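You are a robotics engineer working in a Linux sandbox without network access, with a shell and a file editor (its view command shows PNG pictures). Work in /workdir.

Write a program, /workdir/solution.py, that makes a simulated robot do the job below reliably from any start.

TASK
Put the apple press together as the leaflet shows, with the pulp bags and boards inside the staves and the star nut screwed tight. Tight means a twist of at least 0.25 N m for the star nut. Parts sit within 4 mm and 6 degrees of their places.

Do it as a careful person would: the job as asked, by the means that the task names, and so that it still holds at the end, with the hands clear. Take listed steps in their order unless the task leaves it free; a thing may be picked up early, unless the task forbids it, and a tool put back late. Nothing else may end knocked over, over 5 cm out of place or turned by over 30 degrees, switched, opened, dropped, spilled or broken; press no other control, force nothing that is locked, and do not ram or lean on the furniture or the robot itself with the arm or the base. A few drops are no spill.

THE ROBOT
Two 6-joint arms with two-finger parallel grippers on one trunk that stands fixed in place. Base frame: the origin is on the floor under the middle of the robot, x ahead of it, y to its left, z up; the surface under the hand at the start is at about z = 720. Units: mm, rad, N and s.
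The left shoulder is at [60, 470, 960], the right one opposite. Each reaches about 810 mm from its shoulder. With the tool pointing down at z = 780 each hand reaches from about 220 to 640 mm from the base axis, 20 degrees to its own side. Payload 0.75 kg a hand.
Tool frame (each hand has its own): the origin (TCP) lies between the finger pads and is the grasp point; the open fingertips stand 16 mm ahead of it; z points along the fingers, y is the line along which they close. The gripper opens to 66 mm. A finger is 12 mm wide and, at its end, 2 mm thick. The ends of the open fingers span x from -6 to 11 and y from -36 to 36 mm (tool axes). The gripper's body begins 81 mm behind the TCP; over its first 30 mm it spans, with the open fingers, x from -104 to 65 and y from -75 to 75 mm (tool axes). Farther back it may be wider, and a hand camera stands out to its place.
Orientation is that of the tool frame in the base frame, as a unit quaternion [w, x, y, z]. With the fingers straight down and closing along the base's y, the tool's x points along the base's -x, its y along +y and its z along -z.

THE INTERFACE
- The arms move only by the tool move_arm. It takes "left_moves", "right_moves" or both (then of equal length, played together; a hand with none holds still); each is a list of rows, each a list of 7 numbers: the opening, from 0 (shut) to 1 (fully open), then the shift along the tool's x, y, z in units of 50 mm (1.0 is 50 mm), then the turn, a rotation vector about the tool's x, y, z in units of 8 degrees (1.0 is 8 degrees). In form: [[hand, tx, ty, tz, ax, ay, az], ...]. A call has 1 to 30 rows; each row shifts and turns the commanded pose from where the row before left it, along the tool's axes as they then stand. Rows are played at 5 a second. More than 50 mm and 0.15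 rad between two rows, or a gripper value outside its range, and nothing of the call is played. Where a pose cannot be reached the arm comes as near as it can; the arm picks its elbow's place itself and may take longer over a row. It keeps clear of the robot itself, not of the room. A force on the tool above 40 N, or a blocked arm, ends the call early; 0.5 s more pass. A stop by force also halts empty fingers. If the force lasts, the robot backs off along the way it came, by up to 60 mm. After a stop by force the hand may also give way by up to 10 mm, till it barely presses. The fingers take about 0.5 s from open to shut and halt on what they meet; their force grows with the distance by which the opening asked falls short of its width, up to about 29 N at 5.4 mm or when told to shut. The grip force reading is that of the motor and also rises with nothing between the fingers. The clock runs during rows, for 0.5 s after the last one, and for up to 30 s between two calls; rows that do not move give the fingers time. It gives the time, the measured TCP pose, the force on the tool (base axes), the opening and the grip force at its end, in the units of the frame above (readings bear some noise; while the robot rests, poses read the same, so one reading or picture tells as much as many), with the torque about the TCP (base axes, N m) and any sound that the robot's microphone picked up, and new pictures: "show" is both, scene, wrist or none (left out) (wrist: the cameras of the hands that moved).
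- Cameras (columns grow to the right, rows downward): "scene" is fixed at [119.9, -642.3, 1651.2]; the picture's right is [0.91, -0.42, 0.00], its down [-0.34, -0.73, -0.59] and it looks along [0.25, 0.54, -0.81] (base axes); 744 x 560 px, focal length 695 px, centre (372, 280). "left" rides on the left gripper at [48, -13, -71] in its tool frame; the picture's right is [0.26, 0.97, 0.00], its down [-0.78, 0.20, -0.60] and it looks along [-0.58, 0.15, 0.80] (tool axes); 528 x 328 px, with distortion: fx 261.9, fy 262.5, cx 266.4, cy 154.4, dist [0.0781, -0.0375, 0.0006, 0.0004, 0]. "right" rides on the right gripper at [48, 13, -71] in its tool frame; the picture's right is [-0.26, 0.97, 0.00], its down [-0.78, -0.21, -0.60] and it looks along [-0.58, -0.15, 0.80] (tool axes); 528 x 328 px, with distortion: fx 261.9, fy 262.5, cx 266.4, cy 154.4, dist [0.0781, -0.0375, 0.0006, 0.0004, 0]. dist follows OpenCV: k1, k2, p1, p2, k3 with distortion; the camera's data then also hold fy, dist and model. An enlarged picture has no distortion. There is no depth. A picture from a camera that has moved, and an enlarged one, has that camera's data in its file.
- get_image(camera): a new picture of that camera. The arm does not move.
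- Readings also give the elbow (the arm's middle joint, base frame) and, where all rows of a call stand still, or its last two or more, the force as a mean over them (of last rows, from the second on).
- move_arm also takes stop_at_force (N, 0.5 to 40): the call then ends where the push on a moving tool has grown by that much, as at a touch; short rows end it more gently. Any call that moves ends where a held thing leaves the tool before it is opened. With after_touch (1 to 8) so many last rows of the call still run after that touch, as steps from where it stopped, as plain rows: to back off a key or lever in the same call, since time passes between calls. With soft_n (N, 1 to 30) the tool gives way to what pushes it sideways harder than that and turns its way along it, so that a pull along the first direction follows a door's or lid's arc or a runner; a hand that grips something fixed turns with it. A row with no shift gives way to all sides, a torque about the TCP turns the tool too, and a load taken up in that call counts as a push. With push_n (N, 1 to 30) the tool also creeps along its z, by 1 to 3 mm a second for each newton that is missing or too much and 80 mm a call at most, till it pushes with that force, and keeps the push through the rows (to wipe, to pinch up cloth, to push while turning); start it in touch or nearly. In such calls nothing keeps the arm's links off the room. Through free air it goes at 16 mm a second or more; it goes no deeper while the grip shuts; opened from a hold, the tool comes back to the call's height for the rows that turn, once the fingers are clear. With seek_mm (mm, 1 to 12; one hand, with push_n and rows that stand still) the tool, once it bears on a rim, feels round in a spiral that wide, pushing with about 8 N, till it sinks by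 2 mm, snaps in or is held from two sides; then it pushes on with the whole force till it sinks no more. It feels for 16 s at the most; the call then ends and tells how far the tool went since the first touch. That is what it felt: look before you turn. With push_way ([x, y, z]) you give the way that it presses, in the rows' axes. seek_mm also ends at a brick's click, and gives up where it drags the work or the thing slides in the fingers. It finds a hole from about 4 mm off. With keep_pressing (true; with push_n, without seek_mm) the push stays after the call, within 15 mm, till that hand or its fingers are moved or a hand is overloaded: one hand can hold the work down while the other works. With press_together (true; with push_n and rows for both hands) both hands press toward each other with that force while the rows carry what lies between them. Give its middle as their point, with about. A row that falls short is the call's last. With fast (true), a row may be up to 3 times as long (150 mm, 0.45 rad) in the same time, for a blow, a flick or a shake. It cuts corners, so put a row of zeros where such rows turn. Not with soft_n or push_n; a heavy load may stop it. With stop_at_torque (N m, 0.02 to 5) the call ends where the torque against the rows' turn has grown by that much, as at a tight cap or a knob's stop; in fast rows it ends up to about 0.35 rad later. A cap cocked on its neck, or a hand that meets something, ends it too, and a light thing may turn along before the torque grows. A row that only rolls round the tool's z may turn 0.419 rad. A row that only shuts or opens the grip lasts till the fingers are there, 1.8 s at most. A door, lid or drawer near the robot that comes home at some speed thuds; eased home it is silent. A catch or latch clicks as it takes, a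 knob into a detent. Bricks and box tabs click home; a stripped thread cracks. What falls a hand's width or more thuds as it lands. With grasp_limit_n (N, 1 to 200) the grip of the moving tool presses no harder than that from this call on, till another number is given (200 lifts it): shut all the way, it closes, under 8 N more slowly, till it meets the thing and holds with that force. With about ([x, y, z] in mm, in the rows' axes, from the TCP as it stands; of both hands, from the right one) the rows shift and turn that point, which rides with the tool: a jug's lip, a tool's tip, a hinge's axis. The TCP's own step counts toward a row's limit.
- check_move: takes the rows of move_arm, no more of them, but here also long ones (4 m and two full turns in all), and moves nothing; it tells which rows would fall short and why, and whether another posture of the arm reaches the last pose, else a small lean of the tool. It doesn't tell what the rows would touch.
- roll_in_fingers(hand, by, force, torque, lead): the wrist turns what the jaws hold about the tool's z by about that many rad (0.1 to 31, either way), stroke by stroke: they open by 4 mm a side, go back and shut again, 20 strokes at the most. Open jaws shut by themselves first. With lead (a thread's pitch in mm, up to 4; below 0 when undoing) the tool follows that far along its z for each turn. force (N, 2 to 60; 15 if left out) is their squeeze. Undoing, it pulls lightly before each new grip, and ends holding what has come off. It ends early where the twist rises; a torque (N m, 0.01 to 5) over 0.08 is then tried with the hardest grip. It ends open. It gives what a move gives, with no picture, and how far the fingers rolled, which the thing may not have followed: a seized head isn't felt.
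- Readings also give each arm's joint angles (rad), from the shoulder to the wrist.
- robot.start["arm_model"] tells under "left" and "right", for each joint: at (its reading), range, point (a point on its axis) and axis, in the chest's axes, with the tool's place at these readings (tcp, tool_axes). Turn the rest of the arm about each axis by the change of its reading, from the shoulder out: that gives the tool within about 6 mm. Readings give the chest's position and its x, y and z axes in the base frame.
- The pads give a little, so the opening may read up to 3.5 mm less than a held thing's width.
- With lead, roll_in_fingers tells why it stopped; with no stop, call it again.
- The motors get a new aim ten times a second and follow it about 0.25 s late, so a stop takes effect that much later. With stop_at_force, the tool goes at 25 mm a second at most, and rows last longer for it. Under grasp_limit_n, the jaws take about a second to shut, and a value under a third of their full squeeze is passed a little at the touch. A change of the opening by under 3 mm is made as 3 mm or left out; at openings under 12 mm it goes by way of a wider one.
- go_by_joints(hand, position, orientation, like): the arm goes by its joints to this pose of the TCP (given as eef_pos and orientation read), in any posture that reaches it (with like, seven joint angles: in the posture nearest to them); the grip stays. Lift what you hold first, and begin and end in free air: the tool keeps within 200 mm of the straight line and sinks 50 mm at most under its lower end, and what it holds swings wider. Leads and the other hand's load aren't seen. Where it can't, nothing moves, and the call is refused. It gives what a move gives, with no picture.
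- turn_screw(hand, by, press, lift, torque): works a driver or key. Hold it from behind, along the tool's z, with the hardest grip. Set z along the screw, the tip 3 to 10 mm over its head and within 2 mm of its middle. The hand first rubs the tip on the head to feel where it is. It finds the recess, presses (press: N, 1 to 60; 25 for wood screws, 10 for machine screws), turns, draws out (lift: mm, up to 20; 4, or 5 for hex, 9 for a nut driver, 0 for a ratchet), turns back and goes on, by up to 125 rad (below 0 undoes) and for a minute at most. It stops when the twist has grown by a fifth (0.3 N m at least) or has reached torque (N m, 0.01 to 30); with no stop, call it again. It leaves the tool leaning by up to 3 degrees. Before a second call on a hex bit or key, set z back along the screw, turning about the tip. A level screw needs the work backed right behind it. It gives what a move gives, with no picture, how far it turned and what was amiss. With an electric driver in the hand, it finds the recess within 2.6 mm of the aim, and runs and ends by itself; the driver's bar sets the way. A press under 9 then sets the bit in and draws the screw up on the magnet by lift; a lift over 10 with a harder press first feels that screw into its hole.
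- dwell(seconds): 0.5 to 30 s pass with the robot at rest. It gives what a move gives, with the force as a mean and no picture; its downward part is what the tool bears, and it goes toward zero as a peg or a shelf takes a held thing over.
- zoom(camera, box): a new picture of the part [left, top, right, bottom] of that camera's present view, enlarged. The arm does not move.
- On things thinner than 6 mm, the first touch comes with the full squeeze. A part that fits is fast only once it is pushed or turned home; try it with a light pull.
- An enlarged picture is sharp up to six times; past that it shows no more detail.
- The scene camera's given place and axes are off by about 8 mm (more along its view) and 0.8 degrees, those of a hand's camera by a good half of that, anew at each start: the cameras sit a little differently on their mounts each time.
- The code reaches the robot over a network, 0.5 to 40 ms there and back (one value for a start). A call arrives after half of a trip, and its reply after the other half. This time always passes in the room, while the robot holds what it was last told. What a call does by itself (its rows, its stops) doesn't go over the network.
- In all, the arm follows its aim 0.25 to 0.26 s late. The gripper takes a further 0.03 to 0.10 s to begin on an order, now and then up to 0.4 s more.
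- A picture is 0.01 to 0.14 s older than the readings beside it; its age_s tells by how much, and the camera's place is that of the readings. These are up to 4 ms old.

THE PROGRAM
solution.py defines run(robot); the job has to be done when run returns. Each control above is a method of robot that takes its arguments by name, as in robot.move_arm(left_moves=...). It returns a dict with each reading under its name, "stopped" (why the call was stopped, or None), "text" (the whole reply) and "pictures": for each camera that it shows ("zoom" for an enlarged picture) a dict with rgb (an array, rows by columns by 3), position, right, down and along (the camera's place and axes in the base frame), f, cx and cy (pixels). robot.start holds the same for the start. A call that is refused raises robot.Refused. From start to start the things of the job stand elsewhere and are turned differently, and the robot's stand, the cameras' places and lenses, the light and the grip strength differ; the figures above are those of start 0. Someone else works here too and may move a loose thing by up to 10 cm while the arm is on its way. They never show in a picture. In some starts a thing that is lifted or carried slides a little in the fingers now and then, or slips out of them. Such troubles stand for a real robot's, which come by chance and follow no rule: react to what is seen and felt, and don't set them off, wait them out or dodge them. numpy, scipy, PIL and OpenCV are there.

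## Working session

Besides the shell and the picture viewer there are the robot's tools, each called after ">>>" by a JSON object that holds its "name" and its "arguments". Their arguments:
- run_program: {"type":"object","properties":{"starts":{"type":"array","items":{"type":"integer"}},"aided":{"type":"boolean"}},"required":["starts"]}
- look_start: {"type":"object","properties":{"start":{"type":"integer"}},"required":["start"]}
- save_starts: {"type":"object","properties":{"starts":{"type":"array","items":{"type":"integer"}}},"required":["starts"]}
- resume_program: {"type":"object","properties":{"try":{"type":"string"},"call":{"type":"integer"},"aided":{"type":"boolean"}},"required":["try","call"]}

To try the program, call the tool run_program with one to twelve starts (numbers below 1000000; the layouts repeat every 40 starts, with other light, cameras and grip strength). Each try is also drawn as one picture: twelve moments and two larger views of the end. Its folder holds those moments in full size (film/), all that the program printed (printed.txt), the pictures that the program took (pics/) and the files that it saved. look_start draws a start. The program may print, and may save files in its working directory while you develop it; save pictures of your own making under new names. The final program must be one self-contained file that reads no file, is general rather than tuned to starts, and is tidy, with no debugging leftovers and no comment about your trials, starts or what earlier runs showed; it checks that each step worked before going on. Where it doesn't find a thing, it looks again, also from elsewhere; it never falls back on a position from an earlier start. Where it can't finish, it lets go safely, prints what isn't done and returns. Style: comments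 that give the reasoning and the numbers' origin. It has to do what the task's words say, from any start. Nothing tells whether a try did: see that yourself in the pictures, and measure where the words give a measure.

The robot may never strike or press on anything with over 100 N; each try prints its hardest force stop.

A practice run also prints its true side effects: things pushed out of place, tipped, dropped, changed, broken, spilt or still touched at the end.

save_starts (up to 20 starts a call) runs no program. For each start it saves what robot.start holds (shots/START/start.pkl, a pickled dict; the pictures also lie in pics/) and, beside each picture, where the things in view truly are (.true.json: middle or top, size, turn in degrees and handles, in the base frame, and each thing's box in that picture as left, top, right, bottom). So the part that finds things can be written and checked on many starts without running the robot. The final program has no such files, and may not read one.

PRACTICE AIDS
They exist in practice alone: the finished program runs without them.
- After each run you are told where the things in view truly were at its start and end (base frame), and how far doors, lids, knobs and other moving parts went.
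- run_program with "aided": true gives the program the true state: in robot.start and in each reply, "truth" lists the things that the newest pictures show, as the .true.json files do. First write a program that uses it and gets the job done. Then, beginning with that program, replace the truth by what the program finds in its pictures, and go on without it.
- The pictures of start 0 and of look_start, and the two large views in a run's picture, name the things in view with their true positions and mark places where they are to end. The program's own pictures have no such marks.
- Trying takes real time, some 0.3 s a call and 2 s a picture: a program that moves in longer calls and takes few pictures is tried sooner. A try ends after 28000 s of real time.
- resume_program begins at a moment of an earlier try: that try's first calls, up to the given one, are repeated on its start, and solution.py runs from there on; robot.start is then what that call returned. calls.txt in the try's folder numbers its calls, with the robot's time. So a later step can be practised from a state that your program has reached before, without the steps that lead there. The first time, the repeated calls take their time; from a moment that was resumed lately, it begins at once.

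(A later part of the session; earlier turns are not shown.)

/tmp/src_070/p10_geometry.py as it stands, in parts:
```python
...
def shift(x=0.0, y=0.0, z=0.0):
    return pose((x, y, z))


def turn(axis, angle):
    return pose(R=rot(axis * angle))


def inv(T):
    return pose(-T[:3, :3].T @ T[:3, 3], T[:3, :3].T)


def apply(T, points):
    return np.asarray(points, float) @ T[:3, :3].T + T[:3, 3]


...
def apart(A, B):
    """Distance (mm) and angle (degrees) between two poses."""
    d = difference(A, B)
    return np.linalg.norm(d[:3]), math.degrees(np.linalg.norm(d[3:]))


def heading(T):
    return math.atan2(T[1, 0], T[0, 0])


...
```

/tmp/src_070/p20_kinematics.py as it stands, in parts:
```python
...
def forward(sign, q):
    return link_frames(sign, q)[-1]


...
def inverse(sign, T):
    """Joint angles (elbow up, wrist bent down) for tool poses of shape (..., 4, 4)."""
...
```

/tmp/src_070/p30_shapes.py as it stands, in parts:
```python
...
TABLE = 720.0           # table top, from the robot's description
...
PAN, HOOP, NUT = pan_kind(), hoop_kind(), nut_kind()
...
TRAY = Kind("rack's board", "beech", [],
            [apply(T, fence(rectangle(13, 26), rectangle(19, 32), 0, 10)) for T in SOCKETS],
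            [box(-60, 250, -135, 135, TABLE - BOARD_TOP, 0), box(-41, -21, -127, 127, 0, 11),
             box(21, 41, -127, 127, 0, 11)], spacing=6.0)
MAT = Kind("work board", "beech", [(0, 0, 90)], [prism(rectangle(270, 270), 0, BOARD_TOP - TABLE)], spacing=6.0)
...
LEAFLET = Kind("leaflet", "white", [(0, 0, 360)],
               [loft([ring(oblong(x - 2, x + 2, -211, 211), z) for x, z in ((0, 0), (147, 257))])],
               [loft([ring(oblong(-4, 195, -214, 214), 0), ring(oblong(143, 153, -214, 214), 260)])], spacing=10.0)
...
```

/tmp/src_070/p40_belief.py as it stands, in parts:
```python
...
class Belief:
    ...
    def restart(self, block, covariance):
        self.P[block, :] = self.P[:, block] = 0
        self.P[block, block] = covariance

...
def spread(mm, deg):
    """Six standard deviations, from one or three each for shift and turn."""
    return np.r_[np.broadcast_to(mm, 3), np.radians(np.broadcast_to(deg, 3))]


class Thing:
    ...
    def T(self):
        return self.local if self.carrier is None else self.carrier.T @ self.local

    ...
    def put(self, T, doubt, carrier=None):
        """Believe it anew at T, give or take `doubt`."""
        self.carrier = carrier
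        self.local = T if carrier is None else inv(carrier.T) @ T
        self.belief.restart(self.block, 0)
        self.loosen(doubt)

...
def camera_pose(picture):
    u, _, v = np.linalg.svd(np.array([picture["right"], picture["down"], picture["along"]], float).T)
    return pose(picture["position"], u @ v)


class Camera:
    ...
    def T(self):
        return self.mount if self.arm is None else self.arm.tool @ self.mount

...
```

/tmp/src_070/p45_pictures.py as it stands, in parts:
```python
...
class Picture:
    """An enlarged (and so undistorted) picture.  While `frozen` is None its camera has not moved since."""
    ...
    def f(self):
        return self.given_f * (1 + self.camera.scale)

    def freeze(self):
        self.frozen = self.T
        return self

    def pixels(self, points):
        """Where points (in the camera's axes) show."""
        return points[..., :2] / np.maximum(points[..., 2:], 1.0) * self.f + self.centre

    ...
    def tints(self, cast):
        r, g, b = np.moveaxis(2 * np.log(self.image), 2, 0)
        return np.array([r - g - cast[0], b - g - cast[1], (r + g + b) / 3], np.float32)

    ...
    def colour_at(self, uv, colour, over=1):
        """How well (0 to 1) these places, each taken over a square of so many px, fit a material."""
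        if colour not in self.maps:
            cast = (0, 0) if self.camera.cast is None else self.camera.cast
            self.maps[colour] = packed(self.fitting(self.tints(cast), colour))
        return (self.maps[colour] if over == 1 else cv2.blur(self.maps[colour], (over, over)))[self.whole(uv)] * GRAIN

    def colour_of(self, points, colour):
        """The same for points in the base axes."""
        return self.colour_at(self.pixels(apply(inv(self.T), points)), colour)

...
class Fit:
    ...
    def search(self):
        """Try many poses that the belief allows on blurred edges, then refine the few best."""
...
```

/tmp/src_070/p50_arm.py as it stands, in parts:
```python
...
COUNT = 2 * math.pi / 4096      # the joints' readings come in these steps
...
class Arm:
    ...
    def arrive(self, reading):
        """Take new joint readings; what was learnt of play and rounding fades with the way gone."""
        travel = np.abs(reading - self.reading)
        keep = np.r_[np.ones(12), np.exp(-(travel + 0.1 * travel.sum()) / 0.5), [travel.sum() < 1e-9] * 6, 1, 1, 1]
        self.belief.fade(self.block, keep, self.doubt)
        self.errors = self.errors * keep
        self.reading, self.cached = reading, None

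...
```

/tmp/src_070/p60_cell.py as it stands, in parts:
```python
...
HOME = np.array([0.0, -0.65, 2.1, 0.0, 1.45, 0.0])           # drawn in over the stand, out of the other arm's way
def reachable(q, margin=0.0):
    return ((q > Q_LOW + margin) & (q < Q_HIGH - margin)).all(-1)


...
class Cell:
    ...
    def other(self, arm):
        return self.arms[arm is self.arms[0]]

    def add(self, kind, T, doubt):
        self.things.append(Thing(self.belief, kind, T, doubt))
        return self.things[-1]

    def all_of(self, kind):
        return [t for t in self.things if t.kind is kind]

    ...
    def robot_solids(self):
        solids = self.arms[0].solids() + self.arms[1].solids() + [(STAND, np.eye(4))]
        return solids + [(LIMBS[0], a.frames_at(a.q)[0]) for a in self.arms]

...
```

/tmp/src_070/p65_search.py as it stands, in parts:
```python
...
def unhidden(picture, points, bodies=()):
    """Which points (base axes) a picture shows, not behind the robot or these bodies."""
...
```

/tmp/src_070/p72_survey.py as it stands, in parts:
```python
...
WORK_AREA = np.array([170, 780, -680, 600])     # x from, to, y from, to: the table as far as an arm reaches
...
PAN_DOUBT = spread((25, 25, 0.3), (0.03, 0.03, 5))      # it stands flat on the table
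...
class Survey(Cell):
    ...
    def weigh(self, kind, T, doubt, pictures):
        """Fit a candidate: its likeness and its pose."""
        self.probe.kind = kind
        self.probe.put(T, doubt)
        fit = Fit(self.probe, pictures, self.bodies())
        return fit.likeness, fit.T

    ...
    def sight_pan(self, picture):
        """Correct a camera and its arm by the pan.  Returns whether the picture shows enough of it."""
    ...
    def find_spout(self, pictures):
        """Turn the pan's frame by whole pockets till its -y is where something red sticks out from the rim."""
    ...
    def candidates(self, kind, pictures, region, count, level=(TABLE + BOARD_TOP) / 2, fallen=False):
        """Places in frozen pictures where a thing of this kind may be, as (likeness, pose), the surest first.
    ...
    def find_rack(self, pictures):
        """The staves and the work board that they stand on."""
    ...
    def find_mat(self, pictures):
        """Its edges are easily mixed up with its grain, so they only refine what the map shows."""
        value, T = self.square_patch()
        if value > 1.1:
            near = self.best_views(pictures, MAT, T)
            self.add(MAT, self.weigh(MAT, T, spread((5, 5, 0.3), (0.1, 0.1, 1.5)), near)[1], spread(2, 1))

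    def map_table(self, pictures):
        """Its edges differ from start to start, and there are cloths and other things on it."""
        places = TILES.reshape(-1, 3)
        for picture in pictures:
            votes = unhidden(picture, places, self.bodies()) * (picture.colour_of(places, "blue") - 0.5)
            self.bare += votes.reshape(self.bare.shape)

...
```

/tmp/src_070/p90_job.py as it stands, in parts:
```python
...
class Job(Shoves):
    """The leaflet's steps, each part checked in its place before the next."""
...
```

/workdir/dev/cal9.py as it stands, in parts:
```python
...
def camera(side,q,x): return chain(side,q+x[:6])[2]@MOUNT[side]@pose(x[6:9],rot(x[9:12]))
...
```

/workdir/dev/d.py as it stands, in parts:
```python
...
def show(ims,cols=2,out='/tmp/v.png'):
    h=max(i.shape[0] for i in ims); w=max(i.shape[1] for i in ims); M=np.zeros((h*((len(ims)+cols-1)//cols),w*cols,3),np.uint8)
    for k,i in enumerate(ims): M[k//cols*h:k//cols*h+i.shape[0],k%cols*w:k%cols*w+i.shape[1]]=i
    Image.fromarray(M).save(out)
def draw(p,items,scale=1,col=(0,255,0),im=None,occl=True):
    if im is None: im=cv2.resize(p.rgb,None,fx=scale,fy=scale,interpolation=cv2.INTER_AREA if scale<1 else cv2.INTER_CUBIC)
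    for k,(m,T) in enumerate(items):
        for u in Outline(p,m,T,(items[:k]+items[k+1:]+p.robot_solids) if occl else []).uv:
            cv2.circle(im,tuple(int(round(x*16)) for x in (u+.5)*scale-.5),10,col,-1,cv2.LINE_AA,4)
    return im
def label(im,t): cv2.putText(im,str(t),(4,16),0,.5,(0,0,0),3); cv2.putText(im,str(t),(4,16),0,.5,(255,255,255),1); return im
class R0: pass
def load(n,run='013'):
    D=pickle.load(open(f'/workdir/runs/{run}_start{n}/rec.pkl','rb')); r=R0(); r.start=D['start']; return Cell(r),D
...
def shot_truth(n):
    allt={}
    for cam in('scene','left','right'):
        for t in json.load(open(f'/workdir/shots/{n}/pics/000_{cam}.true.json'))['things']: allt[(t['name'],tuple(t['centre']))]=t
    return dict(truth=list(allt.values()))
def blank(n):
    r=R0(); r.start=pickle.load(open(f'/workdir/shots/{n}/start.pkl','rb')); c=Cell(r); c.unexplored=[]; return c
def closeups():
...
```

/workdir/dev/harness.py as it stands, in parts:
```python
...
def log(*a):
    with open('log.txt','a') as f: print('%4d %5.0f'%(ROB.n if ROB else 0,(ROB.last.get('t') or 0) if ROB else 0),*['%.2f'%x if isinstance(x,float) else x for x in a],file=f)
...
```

View /tmp/v.png

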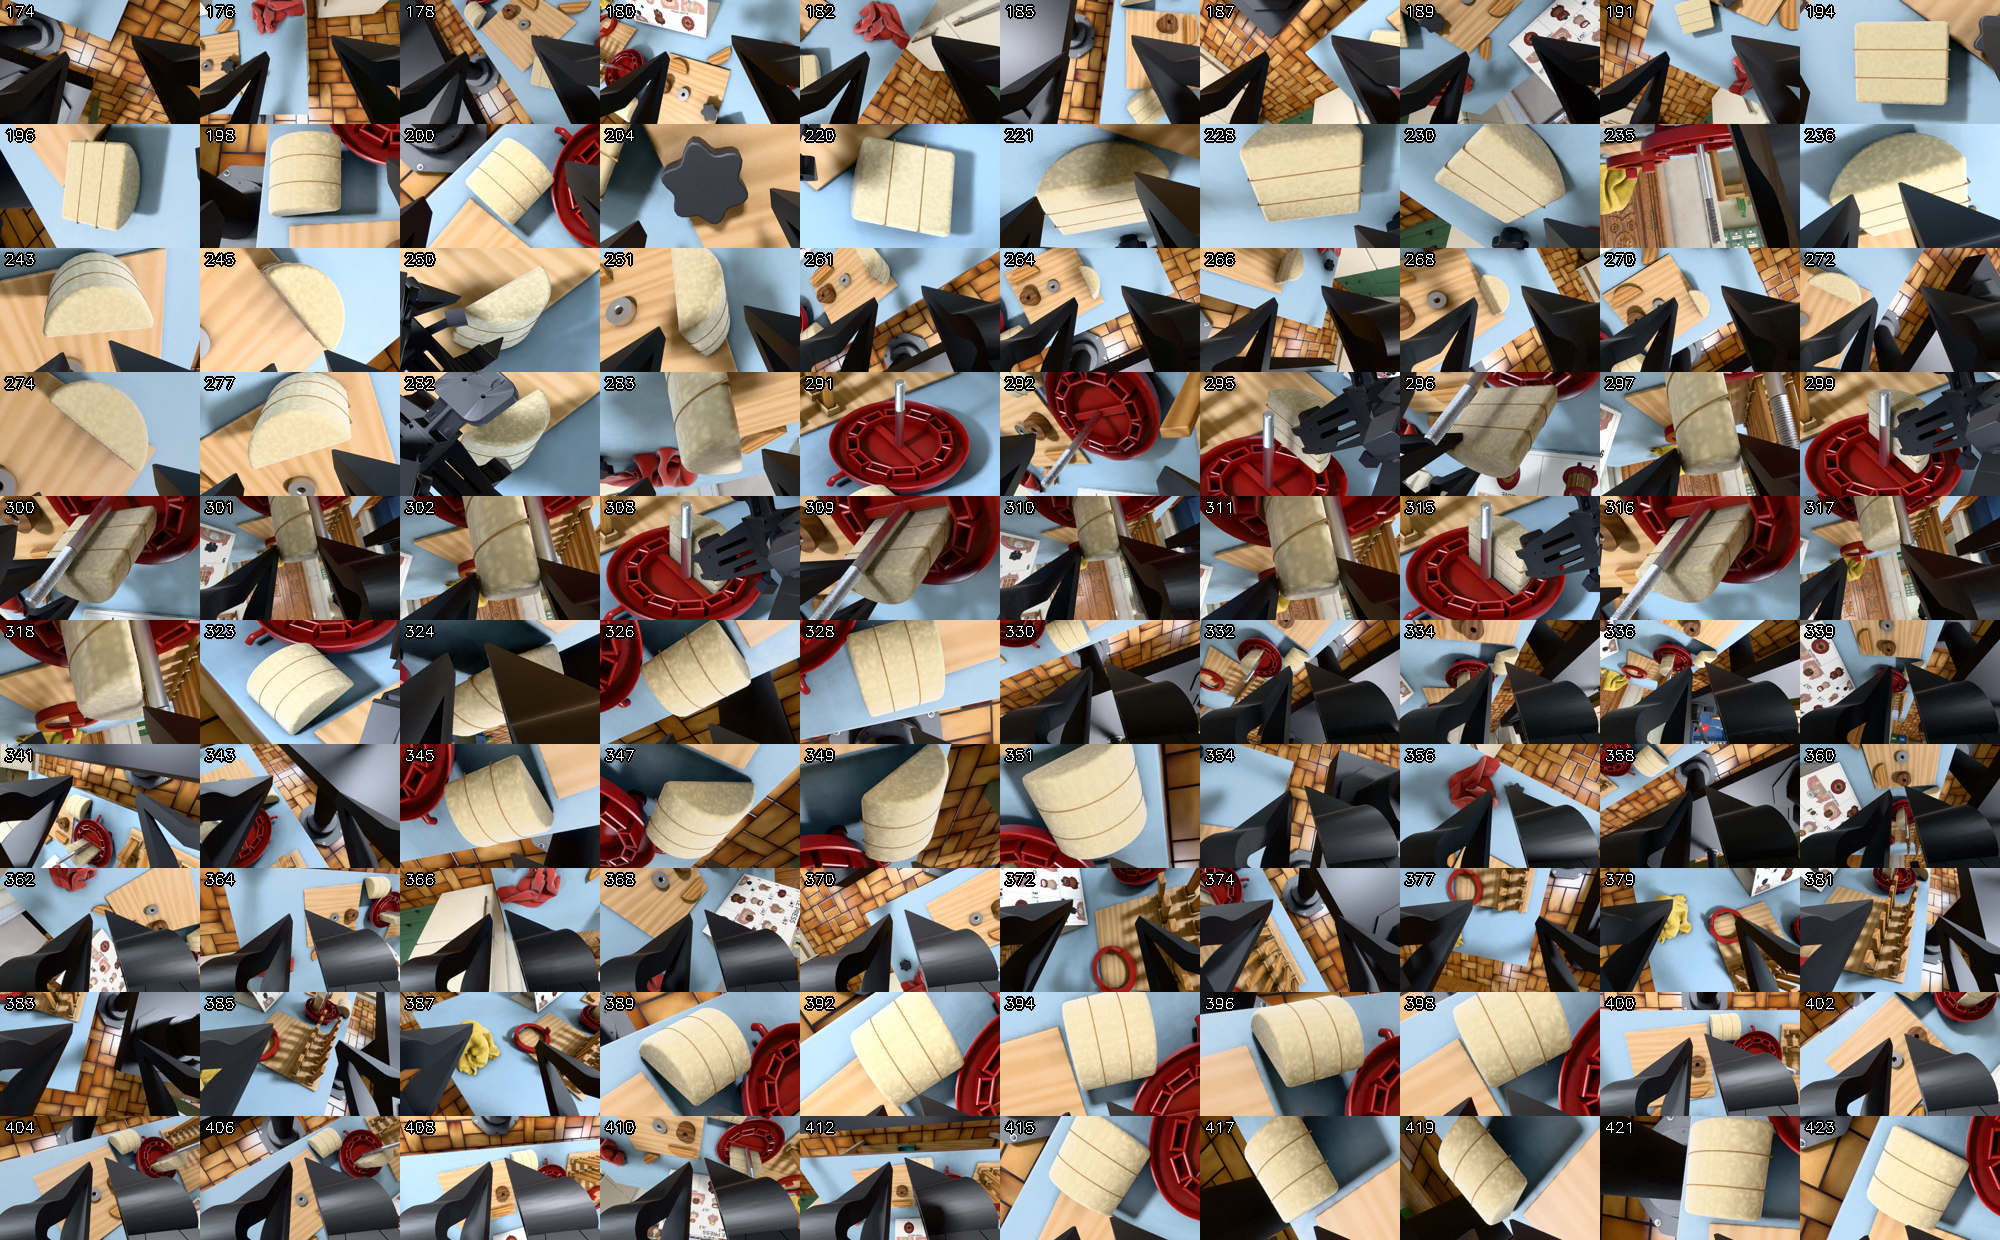

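```bash
cd /workdir; python - <<'E'
exec(open('/workdir/dev/d.py').read())
fs=sorted(glob.glob('/workdir/runs/070_start33/pics/*_zoom.png'),key=lambda f:int(f.split('/')[-1].split('_')[0]))[15:]
print(len(fs))
show([label(np.array(Image.open(f).convert('RGB').resize((220,137))),f.split('/')[-1][:-9]) for f in fs],9)
E
```

```text
64
```

View /tmp/v.png

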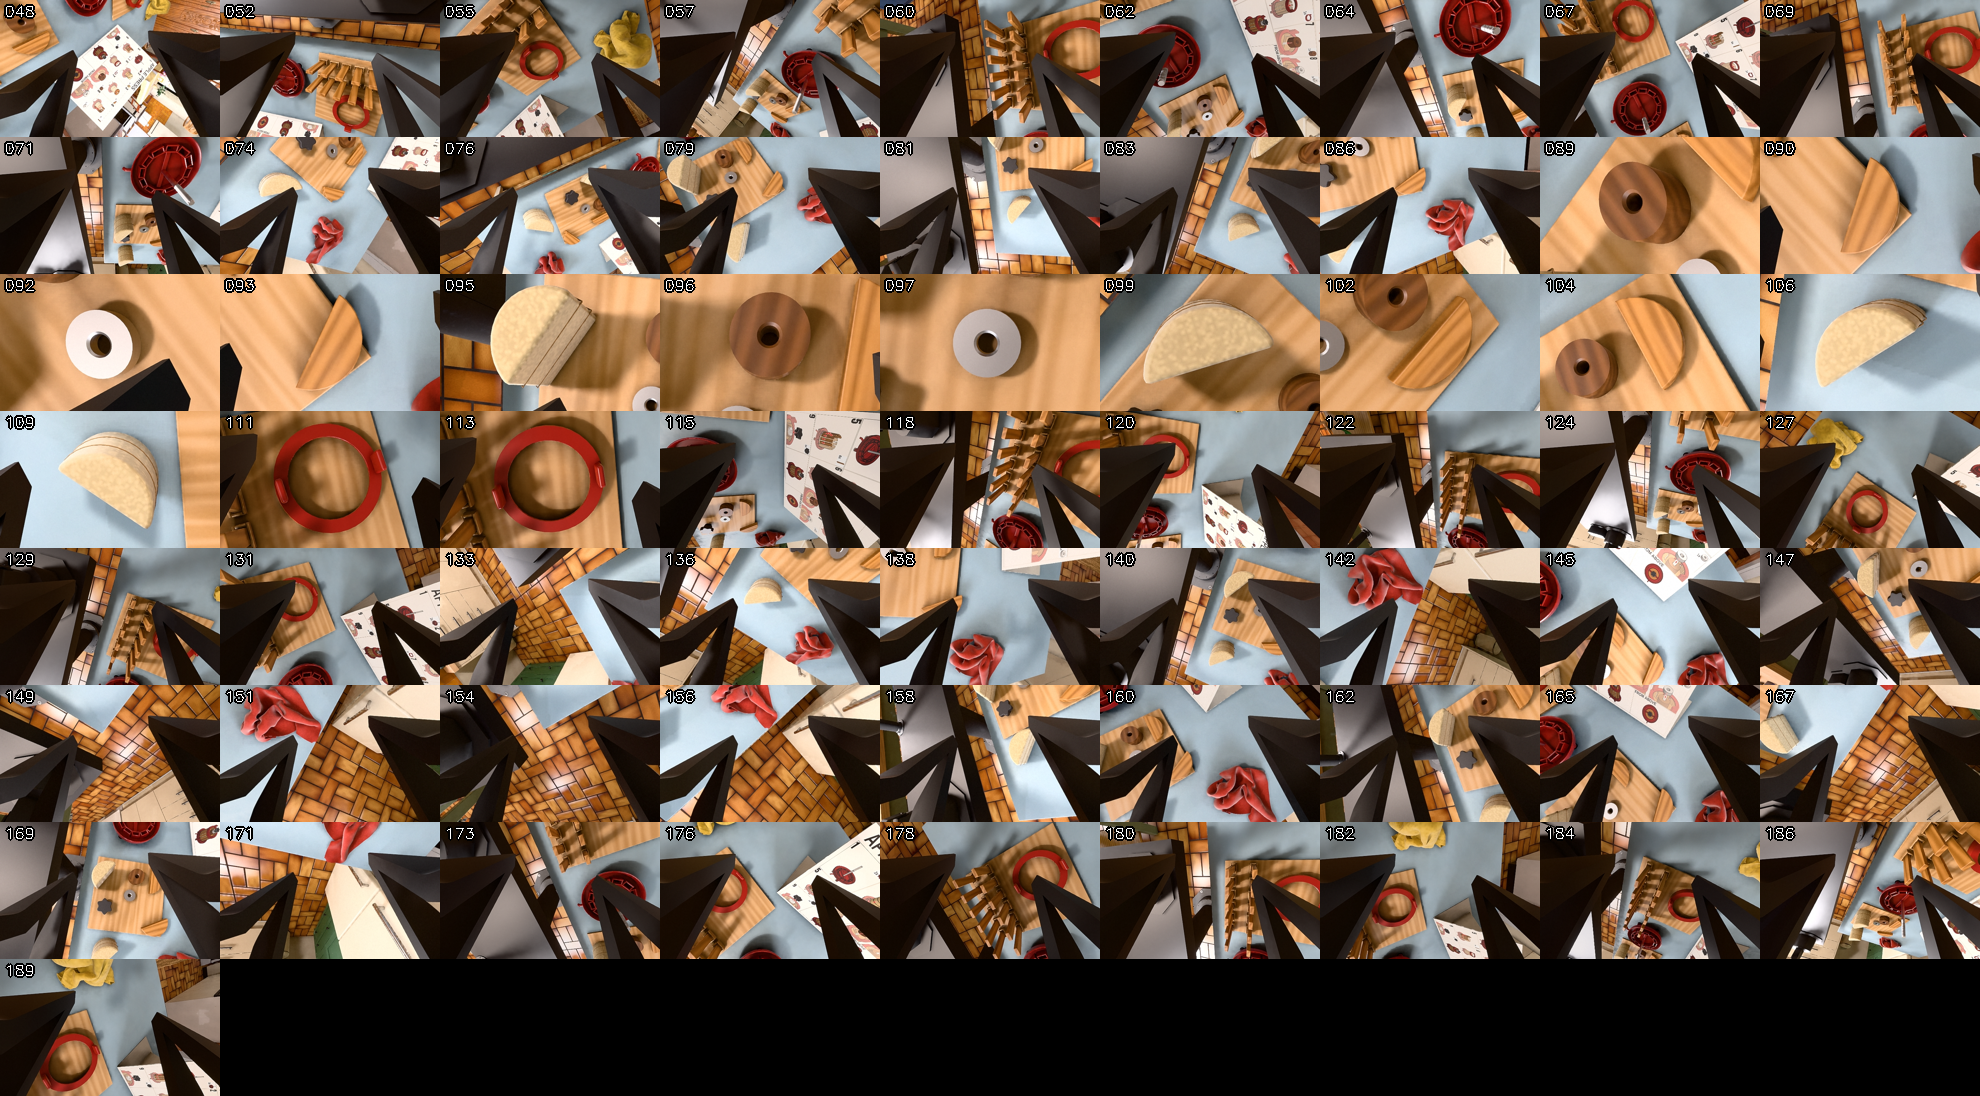

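>>> {"name": "look_start", "arguments": {"start": 30}}

```text
t: 0.0
left_eef_pos: [374.9, 182.1, 996.1]
left_orientation: [-0.005, 0.002, 1.0, 0.004]
left_wrist_force: [0.7, -0.2, 0.1]
left_wrist_torque: [-0.04, 0.01, 0.01]
left_width: 66.1
left_finger_force: 0.0
left_joint angles: [0.74, 0.251, 0.0, 1.454, 0.002, 1.452, 0.735]
left_elbow: [158.2, 381.1, 1236.0]
right_eef_pos: [334.7, -112.5, 1039.7]
right_orientation: [-0.004, -0.002, 1.0, -0.007]
right_wrist_force: [0.6, -0.3, 0.0]
right_wrist_torque: [0.03, 0.03, -0.06]
right_width: 66.1
right_finger_force: 0.0
right_joint angles: [0.916, 0.333, 0.0, 1.185, 0.0, 1.639, 0.911]
right_elbow: [154.1, -346.8, 1224.0]
chest position: [-0.1, 0.0, 959.8]
chest axes: [[1.0, -0.0002, 0.0], [0.0002, 1.0, 0.0], [0.0, 0.0, 1.0]]
pictures: runs/071_start30/pics/000_scene.png, runs/071_start30/pics/000_right.png, runs/071_start30/pics/000_left.png
```

```bash
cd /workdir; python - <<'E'
exec(open('/workdir/dev/d.py').read())
ims=[]
for n,(u,v) in {'076':(573-440,197-137),'081':(1013-880,165-137),'140':(1232-1100,614-548),'147':(1897-1760,597-548),'158':(1005-880,708-685),'162':(1467-1320,757-685),'169':(102,905-822)}.items():
    im=np.array(Image.open(f'/workdir/runs/070_start33/pics/{n}_zoom.png').convert('RGB')); u,v=int(u*2.4),int(v*2.4)
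    c=np.median(im[v-6:v+7,u-6:u+7].reshape(-1,3),0); l=np.log(c+6); print(n,c,l[0]-l[1],l[2]-l[1],l.mean())
    ims.append(cv2.resize(im[max(v-50,0):v+50,max(u-50,0):u+50],None,fx=2,fy=2))
ims.append(np.array(Image.open('/workdir/runs/071_start30/pics/000_scene.png').convert('RGB'))[150:450,150:550])
show(ims,4)
E
```

```text
076 [65. 55. 54.] 0.1518060128680041 -0.01652930195121094 4.155966101145576
081 [87. 78. 76.] 0.10178269430994291 -0.024097551579060017 4.456711846420274
140 [77. 69. 68.] 0.10135249426028814 -0.013423020332139934 4.3467979381790265
147 [107. 100. 101.] 0.0639487246002739 0.00938974034983886 4.687885249095438
158 [86. 76. 75.] 0.11506932978478712 -0.012270092591814219 4.440985659661911
162 [95. 86. 83.] 0.09333193979221921 -0.03315220731690083 4.541848487874146
169 [82. 73. 72.] 0.10788896201118536 -0.012739025777429802 4.401164497878273
```

View /tmp/v.png

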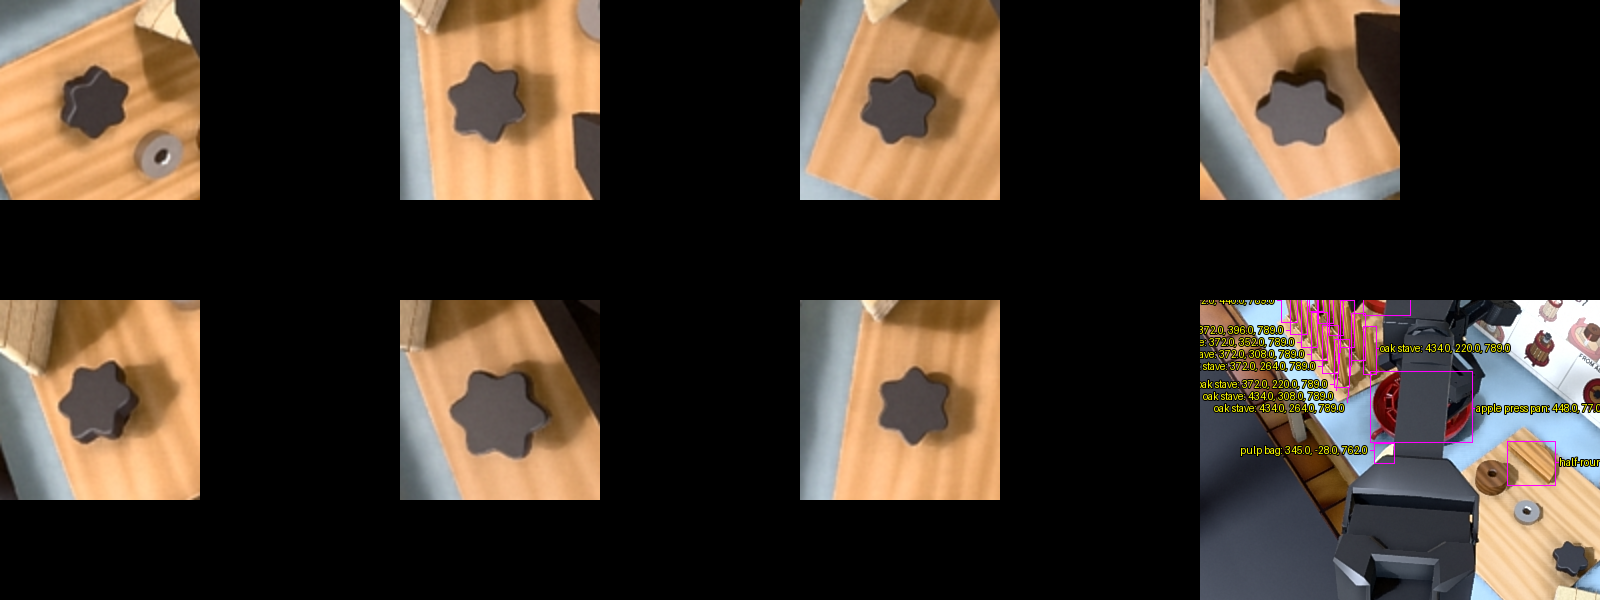

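>>> {"name": "save_starts", "arguments": {"starts": [20,21,22,23,24,25,26,27,28,29,30,31,32,33,34,35,36,37,38,39]}}

```text
shots/20: start.pkl, pics/000_scene.true.json, pics/000_right.true.json, pics/000_left.true.json
shots/21: start.pkl, pics/000_scene.true.json, pics/000_right.true.json, pics/000_left.true.json
shots/22: start.pkl, pics/000_scene.true.json, pics/000_right.true.json, pics/000_left.true.json
shots/23: start.pkl, pics/000_scene.true.json, pics/000_right.true.json, pics/000_left.true.json
shots/24: start.pkl, pics/000_scene.true.json, pics/000_right.true.json, pics/000_left.true.json
shots/25: start.pkl, pics/000_scene.true.json, pics/000_right.true.json, pics/000_left.true.json
shots/26: start.pkl, pics/000_scene.true.json, pics/000_right.true.json, pics/000_left.true.json
shots/27: start.pkl, pics/000_scene.true.json, pics/000_right.true.json, pics/000_left.true.json
shots/28: start.pkl, pics/000_scene.true.json, pics/000_right.true.json, pics/000_left.true.json
shots/29: start.pkl, pics/000_scene.true.json, pics/000_right.true.json, pics/000_left.true.json
shots/30: start.pkl, pics/000_scene.true.json, pics/000_right.true.json, pics/000_left.true.json
shots/31: start.pkl, pics/000_scene.true.json, pics/000_right.true.json, pics/000_left.true.json
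shots/32: start.pkl, pics/000_scene.true.json, pics/000_right.true.json, pics/000_left.true.json
shots/33: start.pkl, pics/000_scene.true.json, pics/000_right.true.json, pics/000_left.true.json
shots/34: start.pkl, pics/000_scene.true.json, pics/000_right.true.json, pics/000_left.true.json
shots/35: start.pkl, pics/000_scene.true.json, pics/000_right.true.json, pics/000_left.true.json
shots/36: start.pkl, pics/000_scene.true.json, pics/000_right.true.json, pics/000_left.true.json
shots/37: start.pkl, pics/000_scene.true.json, pics/000_right.true.json, pics/000_left.true.json
shots/38: start.pkl, pics/000_scene.true.json, pics/000_right.true.json, pics/000_left.true.json
shots/39: start.pkl, pics/000_scene.true.json, pics/000_right.true.json, pics/000_left.true.json
```

```bash
cd /workdir; cat src/p40_belief.py; sed -n 1,200p src/p20_kinematics.py | grep -A22 "^def inverse"; grep "^def " src/p10_geometry.py
```

```text
# ------------------------------------------------------------------ belief
# The arms and cameras are some millimetres and degrees from where they read, anew at each start, while a
# stave has under a millimetre of play in its pocket.  So one Kalman filter holds the errors of both arms,
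# all three cameras and every thing, and each picture of anything known corrects them all.

class Belief:
    """Covariance of all errors.  Each owner keeps its own values and takes corrections by correct()."""

    def __init__(self):
        self.P = np.zeros((0, 0))
        self.owners = []

    def join(self, owner, spread):
        n = len(self.P)
        self.P = np.pad(self.P, (0, len(spread)))
        self.owners.append(owner)
        block = slice(n, n + len(spread))
        self.restart(block, np.diag(np.square(spread)))
        return block

    def restart(self, block, covariance):
        self.P[block, :] = self.P[:, block] = 0
        self.P[block, block] = covariance

    def fade(self, block, keep, spread):
        """Keep so much of what is known of these errors; the rest is drawn anew."""
        self.P[block, :] *= keep[:, None]
        self.P[:, block] *= keep
        self.P[block, block] += np.diag(np.square(spread) * (1 - keep ** 2))

    def learn(self, A, noise, H, b):
        """Take in evidence (information H, gradient b) on the quantities A @ errors + noise."""
        PA = self.P @ A.T
        gain = PA @ np.linalg.inv(np.eye(len(b)) + H @ (A @ PA + noise))
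        self.P -= gain @ H @ PA.T
        self.P = (self.P + self.P.T) / 2
        correction = gain @ b
        for owner in self.owners:
            owner.correct(correction[owner.block])


def spread(mm, deg):
    """Six standard deviations, from one or three each for shift and turn."""
    return np.r_[np.broadcast_to(mm, 3), np.radians(np.broadcast_to(deg, 3))]


class Thing:
    """A thing in the room.  If a hand or the pan carries it, `local` is its pose in that one's axes."""

    def __init__(self, belief, kind, T, doubt):
        self.belief, self.kind, self.local, self.carrier = belief, kind, T, None
        self.block = belief.join(self, doubt)
        self.seat = None

    @property
    def T(self):
        return self.local if self.carrier is None else self.carrier.T @ self.local

    @property
    def middle(self):
        return apply(self.T, self.kind.mesh.middle)

    @property
    def holder(self):
        """The arm that holds it, if any."""
        return None if isinstance(self.carrier, Thing) else self.carrier

    def correct(self, d):
        self.local = moved(self.local, d)

    def put(self, T, doubt, carrier=None):
        """Believe it anew at T, give or take `doubt`."""
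        self.carrier = carrier
        self.local = T if carrier is None else inv(carrier.T) @ T
        self.belief.restart(self.block, 0)
        self.loosen(doubt)

    def relabel(self, S):
        """Move its axes by S, as between two poses in which it looks the same."""
        A, P = adjoint(inv(S)), self.belief.P
        self.local = self.local @ S
        P[self.block] = A @ P[self.block]
        P[:, self.block] = P[:, self.block] @ A.T

    def loosen(self, doubt, about=None):
        """Allow that it has moved by `doubt` in the frame `about`, or else in the base axes about its middle."""
        A = adjoint(inv(self.T) @ (pose(self.middle) if about is None else about)) * doubt
        self.belief.P[self.block, self.block] += A @ A.T

    def twist(self):
        """How its motion about the base origin depends on the errors."""
        A = np.zeros((6, len(self.belief.P))) if self.carrier is None else self.carrier.twist()
        A[:, self.block] = adjoint(self.T)
        return A

    def solids(self, T=None):
        T = self.T if T is None else T
        return [(s, T) for s in self.kind.solids]


def camera_pose(picture):
    u, _, v = np.linalg.svd(np.array([picture["right"], picture["down"], picture["along"]], float).T)
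    return pose(picture["position"], u @ v)


class Camera:
    """The scene camera, or that of an arm (then `mount` is its pose in the tool's axes)."""

    def __init__(self, belief, name, picture, arm=None):
        self.belief, self.name, self.arm = belief, name, arm
        self.mount = camera_pose(picture) if arm is None else inv(arm.tool) @ camera_pose(picture)
        self.f, self.centre = picture["f"], np.array([picture["cx"], picture["cy"]], float)
        self.size = np.array(picture["rgb"].shape[1::-1])
        self.scale, self.cast = 0.0, None
        # The mounts' errors as the robot's description gives them, and a little on the focal length.
        self.doubt = np.r_[spread((8, 8, 14), 0.9) if arm is None else spread((3.5, 3.5, 7), 0.4), 0.003]
        self.block = belief.join(self, self.doubt)

    @property
    def T(self):
        return self.mount if self.arm is None else self.arm.tool @ self.mount

    def correct(self, d):
        self.mount = moved(self.mount, d)
        self.scale += d[6]

    def twist(self):
        A = np.zeros((6, len(self.belief.P))) if self.arm is None else self.arm.twist()
        A[:, self.block.start:self.block.stop - 1] = adjoint(self.T)
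        return A
def inverse(sign, T):
    """Joint angles (elbow up, wrist bent down) for tool poses of shape (..., 4, 4)."""
    w = T[..., :3, 3] - WRIST_TO_TCP * T[..., :3, 2] - shoulder(sign)
    upper, crank = math.hypot(59.55, 300), math.atan2(59.55, 300)
    bend = np.arccos(np.clip(((w ** 2).sum(-1) - upper ** 2 - 300 ** 2) / (600 * upper), -1, 1))
    q = np.zeros(w.shape[:-1] + (6,))
    q[..., 0] = sign * np.arctan2(w[..., 1], w[..., 0])
    q[..., 1] = (np.arctan2(np.hypot(w[..., 0], w[..., 1]), w[..., 2]) - crank
                 - np.arctan2(300 * np.sin(bend), upper + 300 * np.cos(bend)))
    q[..., 2] = bend + crank
    M = np.swapaxes(link_frames(sign, q)[2][..., :3, :3], -1, -2) @ T[..., :3, :3]
    q[..., 3] = sign * np.arctan2(M[..., 1, 2], M[..., 0, 2])
    q[..., 4] = np.arccos(np.clip(M[..., 2, 2], -1, 1))
    q[..., 5] = sign * np.arctan2(M[..., 2, 1], -M[..., 2, 0])
    return q
def unit(v):
def rot(v):
def rotvec(R):
def pose(p=(0, 0, 0), R=None):
def shift(x=0.0, y=0.0, z=0.0):
def turn(axis, angle):
def inv(T):
def apply(T, points):
def nudged(T, d):
def difference(A, B):
def apart(A, B):
def heading(T):
def lean(T):
def wrap(angle, period=2 * math.pi):
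def skew(v):
def adjoint(T):
def moved(T, d):
```

```bash
cd /workdir; cat > dev/rp.py <<'E'
# offline replay of a run's saved pictures: Replay(run,n).pic(k) gives the calibrated Picture of file number k
exec(open('/workdir/dev/d.py').read())
import os
class Replay:
    def __init__(s,run,n,first=0):
        s.dir=f'/workdir/runs/{run}_start{n}/pics'; r=R0(); r.start=pickle.load(open(f'/workdir/shots/{n}/start.pkl','rb')); s.c=c=Job(r)
        s.mounts=[a.camera.mount.copy() for a in c.arms]; s.scene=c.scene.mount[:3,3].copy()
        s.ks=sorted(int(f.split('_')[0]) for f in os.listdir(s.dir) if f.endswith('zoom.png')); s.last=1
        for a in c.arms: a.arrive(HOME.copy())
        p=s.pic(s.ks[0]); w=[c.weigh(PAN,T,spread((6,6,.3),(.03,.03,8)),[p]) for T in search(PAN,[p],WORK_AREA,TABLE,5)]; T=max(w,key=lambda w:w[0])[1]
        c.pan=c.add(PAN,shift(*T[:2,3],TABLE)@turn(Z,heading(T)),PAN_DOUBT); views=[]
        for k in s.ks[1:]:
            p=s.pic(k,True)
            if p.camera is c.scene: break
            views.append(k); c.sight_pan(p)
        for o in c.arms+[a.camera for a in c.arms]: c.belief.restart(o.block,np.diag(o.doubt**2))
        c.pan.put(c.pan.T,PAN_DOUBT); good=[]
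        for v in views:
            p=s.pic(v,True)
            if c.sight_pan(p): good.append(p.freeze())
        c.find_spout(good); c.sight_pan(s.pic(k,True)); s.rest=[x for x in s.ks if x>k]
    def pic(s,k,home=True,width=66):
        c=s.c; J=json.load(open(f'{s.dir}/{k:03d}_zoom.json')); J['rgb']=np.array(Image.open(f'{s.dir}/{k:03d}_zoom.png').convert('RGB')); T=camera_pose(J)
        if np.linalg.norm(T[:3,3]-s.scene)<5: cam=c.scene
        else:
            opts=[]
            for a,m in zip(c.arms,s.mounts):
                q=inverse(a.sign,T@inv(m)); ok=apart(forward(a.sign,q),T@inv(m))[0]<1 and reachable(q,-.05)
                f=s.__dict__.get('f'+a.name); opts.append((not ok,abs(q[0]-.5)+.0*np.abs(q/COUNT-np.round(q/COUNT)).sum()+3*np.linalg.norm((q/COUNT-np.round(q/COUNT))[:3]),a,q))
            # the two cameras differ in their centres: whole pictures tell them apart, enlarged ones go by reach and the readings' steps
            _,_,a,q=min(opts,key=lambda o:o[:2]); a.arrive(np.round(q/COUNT)*COUNT); a.width=width; cam=a.camera
            if home: c.other(a).arrive(HOME.copy())
        return Picture(cam,J,c.robot_solids())
    def wide(s,k,width=66):
        p=s.pic(k,width=width); s.c.sight_pan(p); return p.freeze()
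E
cat > /tmp/a.py <<'E'
exec(open('/workdir/dev/rp.py').read())
R=Replay('070',39); c=R.c; print(c.pan.T[:3,3],R.rest)
ps=[R.pic(k).freeze() for k in R.rest]; print([p.camera.name for p in ps],[a.camera.cast for a in c.arms])
x,y=c.pan.T[:2,3]
for n in (2,3,4):
    r=c.candidates(LEAFLET,ps[:n],(x+150,x+480,y-300,y+300),4,TABLE); print([(round(v,2),T[:2,3],round(math.degrees(heading(T)))) for v,T in r])
show([draw(p,[(LEAFLET.mesh,r[0][1])]) for p in ps],2)
E
time python /tmp/a.py
```

```text
[532.06  16.02 720.01] [44, 48, 52, 56]
['left', 'right', 'left', 'right'] [array([-0.03,  0.02]), array([-0.01, -0.01])]
[(np.float64(0.31), array([819.71,  51.51]), -6), (np.float64(0.24), array([1083.16,  -62.16]), 176), (np.float64(0.13), array([965.9 , 364.26]), -62), (np.float64(0.12), array([710.44,  51.34]), -11)]
[(np.float64(0.27), array([807.7 ,  31.31]), -5), (np.float64(0.27), array([1086.66,  -98.19]), 176), (np.float64(0.13), array([965.9 , 364.26]), -62), (np.float64(0.11), array([708.87,  51.45]), -11)]
[(np.float64(0.28), array([798.13,  50.32]), -5), (np.float64(0.21), array([1083.31,  -97.97]), 176), (np.float64(0.16), array([963.25, 359.31]), -59), (np.float64(0.12), array([706.24,  48.98]), -10)]
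real	0m17.855s
user	0m20.637s
sys	0m0.327s
```

View /tmp/v.png

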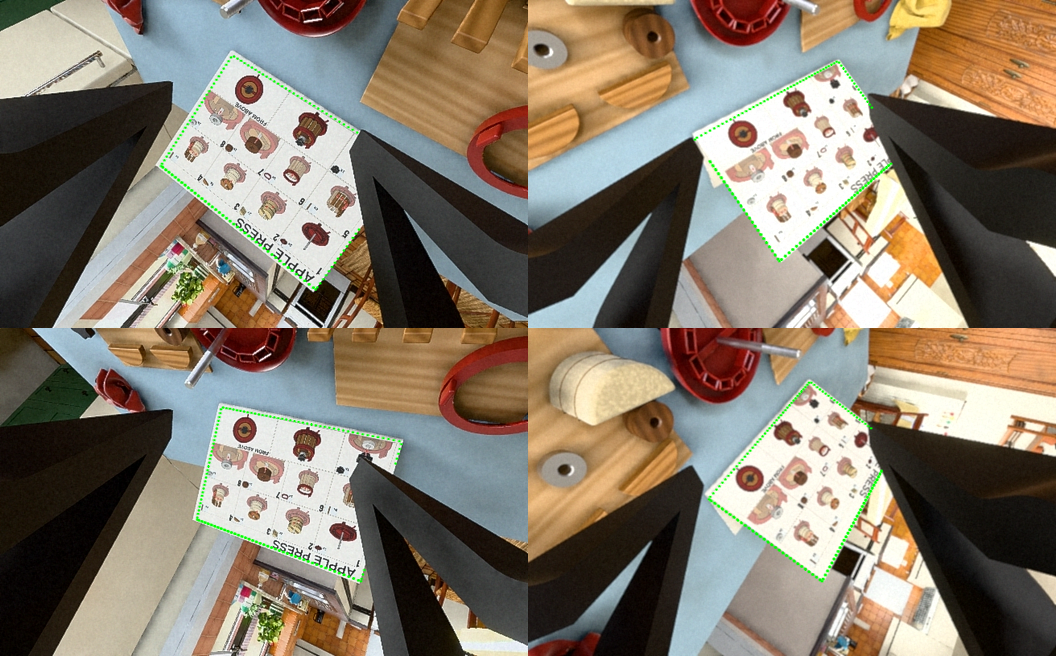

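```bash
cd /workdir; cat > /tmp/a.py <<'E'
exec(open('/workdir/dev/rp.py').read())
for run,n in (('070',39),('069',20),('069',21),('070',33),('070',34)):
    R=Replay(run,n); c=R.c
    ps=[R.pic(k).freeze() for k in R.rest[:2]]
    x,y=c.pan.T[:2,3]
    r=c.candidates(LEAFLET,ps,(x+150,x+480,y-300,y+300),4,TABLE)
    for v,T in r[:3]:
        out=[(round(v,2),T[:2,3])]
        for it in range(3):
            v,T=c.weigh(LEAFLET,T,spread((12,12,.5),(.1,.1,3)),ps); out.append((round(v,2),T[:2,3],round(math.degrees(heading(T)))))
        face=apply(T,[(147*s,y,257*s) for s in np.linspace(.05,.95,9) for y in np.linspace(-200,200,13)])
        print(n,*out,[round(float(p.colour_of(face,'white')[unhidden(p,face)].mean()),2) for p in ps])
E
time python /tmp/a.py 2>&1 | sed 's/np.float64//g;s/array//g'
```

```text
39 ((0.31), ([819.71,  51.51])) ((0.74), ([779.86,  51.61]), -7) ((0.76), ([779.55,  51.5 ]), -7) ((0.77), ([779.58,  51.51]), -7) [0.74, 0.76]
39 ((0.24), ([1083.16,  -62.16])) ((0.3), ([1093.41,  -83.12]), 177) ((0.21), ([1095.01,  -84.21]), 178) ((0.22), ([1096.22,  -83.76]), 178) [0.83, 0.88]
39 ((0.13), ([965.9 , 364.26])) ((0.13), ([971.05, 368.12]), -62) ((0.14), ([975.55, 369.71]), -62) ((0.14), ([978.27, 370.34]), -62) [0.47, 0.62]
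20 ((0.36), ([632.11,  81.66])) ((0.35), ([628.64,  82.2 ]), -14) ((0.42), ([585.54,  77.59]), -13) ((0.49), ([584.49,  77.05]), -14) [0.75, 0.77]
20 ((0.26), ([ 909.8 , -108.73])) ((0.23), ([ 894.81, -117.34]), 167) ((0.25), ([ 885.83, -116.33]), 165) ((0.23), ([ 885.8 , -116.44]), 164) [0.84, 0.77]
20 ((0.25), ([916.28,  63.66])) ((0.25), ([936.1 ,  51.29]), 169) ((0.18), ([940.25,  50.04]), 167) ((0.18), ([941.33,  50.24]), 167) [0.84, 0.79]
21 ((0.18), ([914.5 , -23.06])) ((0.18), ([921.3, -20.3]), 180) ((0.17), ([921.74, -19.84]), 180) ((0.17), ([920.3 , -17.27]), -179) [0.81, 0.83]
21 ((0.12), ([605.63,  -6.42])) ((0.14), ([619.83, -34.22]), 4) ((0.18), ([621.91, -51.63]), 7) ((0.17), ([620.06, -50.33]), 7) [0.83, 0.64]
21 ((0.09), ([800.51, 199.49])) ((0.11), ([802.05, 203.32]), -56) ((0.11), ([803.94, 204.69]), -56) ((0.11), ([803.55, 204.27]), -56) [0.59, 0.95]
33 ((0.54), ([682.24,  83.62])) ((0.57), ([683.06,  84.72]), 7) ((0.57), ([683.04,  84.9 ]), 7) ((0.58), ([683.11,  84.91]), 7) [0.8, 0.86]
33 ((0.24), ([740.39, -20.54])) ((0.25), ([709.03, -17.82]), 13) ((0.29), ([690.05, -14.72]), 9) ((0.33), ([687.38, -17.22]), 8) [0.65, 0.87]
33 ((0.16), ([741.68,  94.11])) ((0.53), ([683.83,  84.83]), 7) ((0.57), ([682.97,  84.8 ]), 7) ((0.57), ([682.94,  84.87]), 7) [0.79, 0.86]
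34 ((0.79), ([ 634.64, -125.8 ])) ((0.8), ([ 634.5 , -125.58]), 9) ((0.8), ([ 634.5 , -125.55]), 9) ((0.81), ([ 634.45, -125.54]), 9) [0.89, 0.78]
34 ((0.23), ([ 786.41, -437.53])) ((0.08), ([ 790.05, -435.05]), 55) ((0.08), ([ 791.32, -435.28]), 55) ((0.08), ([ 791.22, -434.97]), 55) [0.76, 0.88]
34 ((0.21), ([609.31,  77.53])) ((0.19), ([606.84,  81.91]), 6) ((0.19), ([606.86,  82.12]), 6) ((0.18), ([606.46,  83.06]), 6) [0.55, 0.53]
real	0m36.683s
user	0m52.604s
sys	0m0.572s
```

```bash
cd /workdir; cat > /tmp/a.py <<'E'
exec(open('/workdir/dev/rp.py').read())
R=Replay('070',33); c=R.c; c.unexplored=[]
for ks in ([52,55,57,60,62,64,67,69,71,74,76,79,81,83,86],[k for k in R.rest if 115<=k<=151]):
    ps=[R.wide(k) for k in ks]
    if not c.all_of(TRAY): c.find_rack(ps)
    c.map_table(ps)
    if not c.all_of(MAT): c.find_mat(ps)
    print([a.camera.cast for a in c.arms], c.all_of(MAT)[0].T[:2,3])
    r=c.candidates(NUT,ps,WORK_AREA,5); print([(round(v,2),T[:2,3]) for v,T in r])
    N=[t for t in shot_truth(33)['truth'] if 'nut' in t['name']]; P=np.array([N[0]['centre'] if N else (335,-185,743)],float); print(P)
    for k,p in zip(ks,ps):
        if unhidden(p,P)[0]:
            s=p.f/np.linalg.norm(P-p.T[:3,3]); uv=p.pixels(apply(inv(p.T),P)); print(k,p.camera.name,uv,p.colour_at(uv,'black',int(1.6*NUT.mesh.radius*s)+1),p.colour_at(uv,'black',5),p.tints(p.camera.cast)[:,int(uv[0,1]),int(uv[0,0])])
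E
time python /tmp/a.py 2>&1 | sed 's/np.float64//g;s/array//g'
```

```text
[([ 0.05, -0.03]), ([ 0.04, -0.02])] [ 416.2  -156.05]
[((0.02), ([433.53, 552.19])), ((0.01), ([236.37, 273.56])), ((0.01), ([474.1 , 208.65])), ((0.0), ([250.44, 474.8 ])), ((-0.0), ([482.93, 206.13]))]
[[ 335. -185.  743.]]
57 left [[230.07 225.16]] [0.02] [0.] [ 0.09 -0.19  5.32]
62 left [[210.69 320.6 ]] [0.04] [0.02] [ 0.11 -0.1   5.19]
64 left [[337.43 266.44]] [0.03] [0.01] [ 0.14 -0.18  4.97]
71 left [[291.36 231.9 ]] [0.01] [0.] [ 0.1  -0.21  5.34]
76 right [[328.35 142.6 ]] [0.43] [0.76] [ 0.12 -0.02  4.17]
79 right [[116.02 144.07]] [0.3] [0.96] [0.07 0.   4.37]
81 right [[310.81  53.88]] [0.31] [0.74] [ 0.06 -0.    4.44]
[([ 0.05, -0.03]), ([ 0.04, -0.02])] [ 416.2  -156.05]
[((0.04), ([457.97, 217.34])), ((0.02), ([489.04, 215.14])), ((0.0), ([476.41, 220.41])), ((0.0), ([499.56, 213.61])), ((0.0), ([494.32, 204.22]))]
[[ 335. -185.  743.]]
115 left [[103.67 279.61]] [0.06] [0.18] [ 0.38 -0.31  3.34]
124 left [[294.74 243.75]] [0.01] [0.] [ 0.11 -0.22  5.32]
140 right [[319.64 145.72]] [0.34] [0.54] [ 0.21 -0.19  4.06]
147 right [[314.59 104.4 ]] [0.03] [0.] [ 0.23 -0.28  4.86]
real	0m20.955s
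user	0m25.514s
sys	0m0.337s
```

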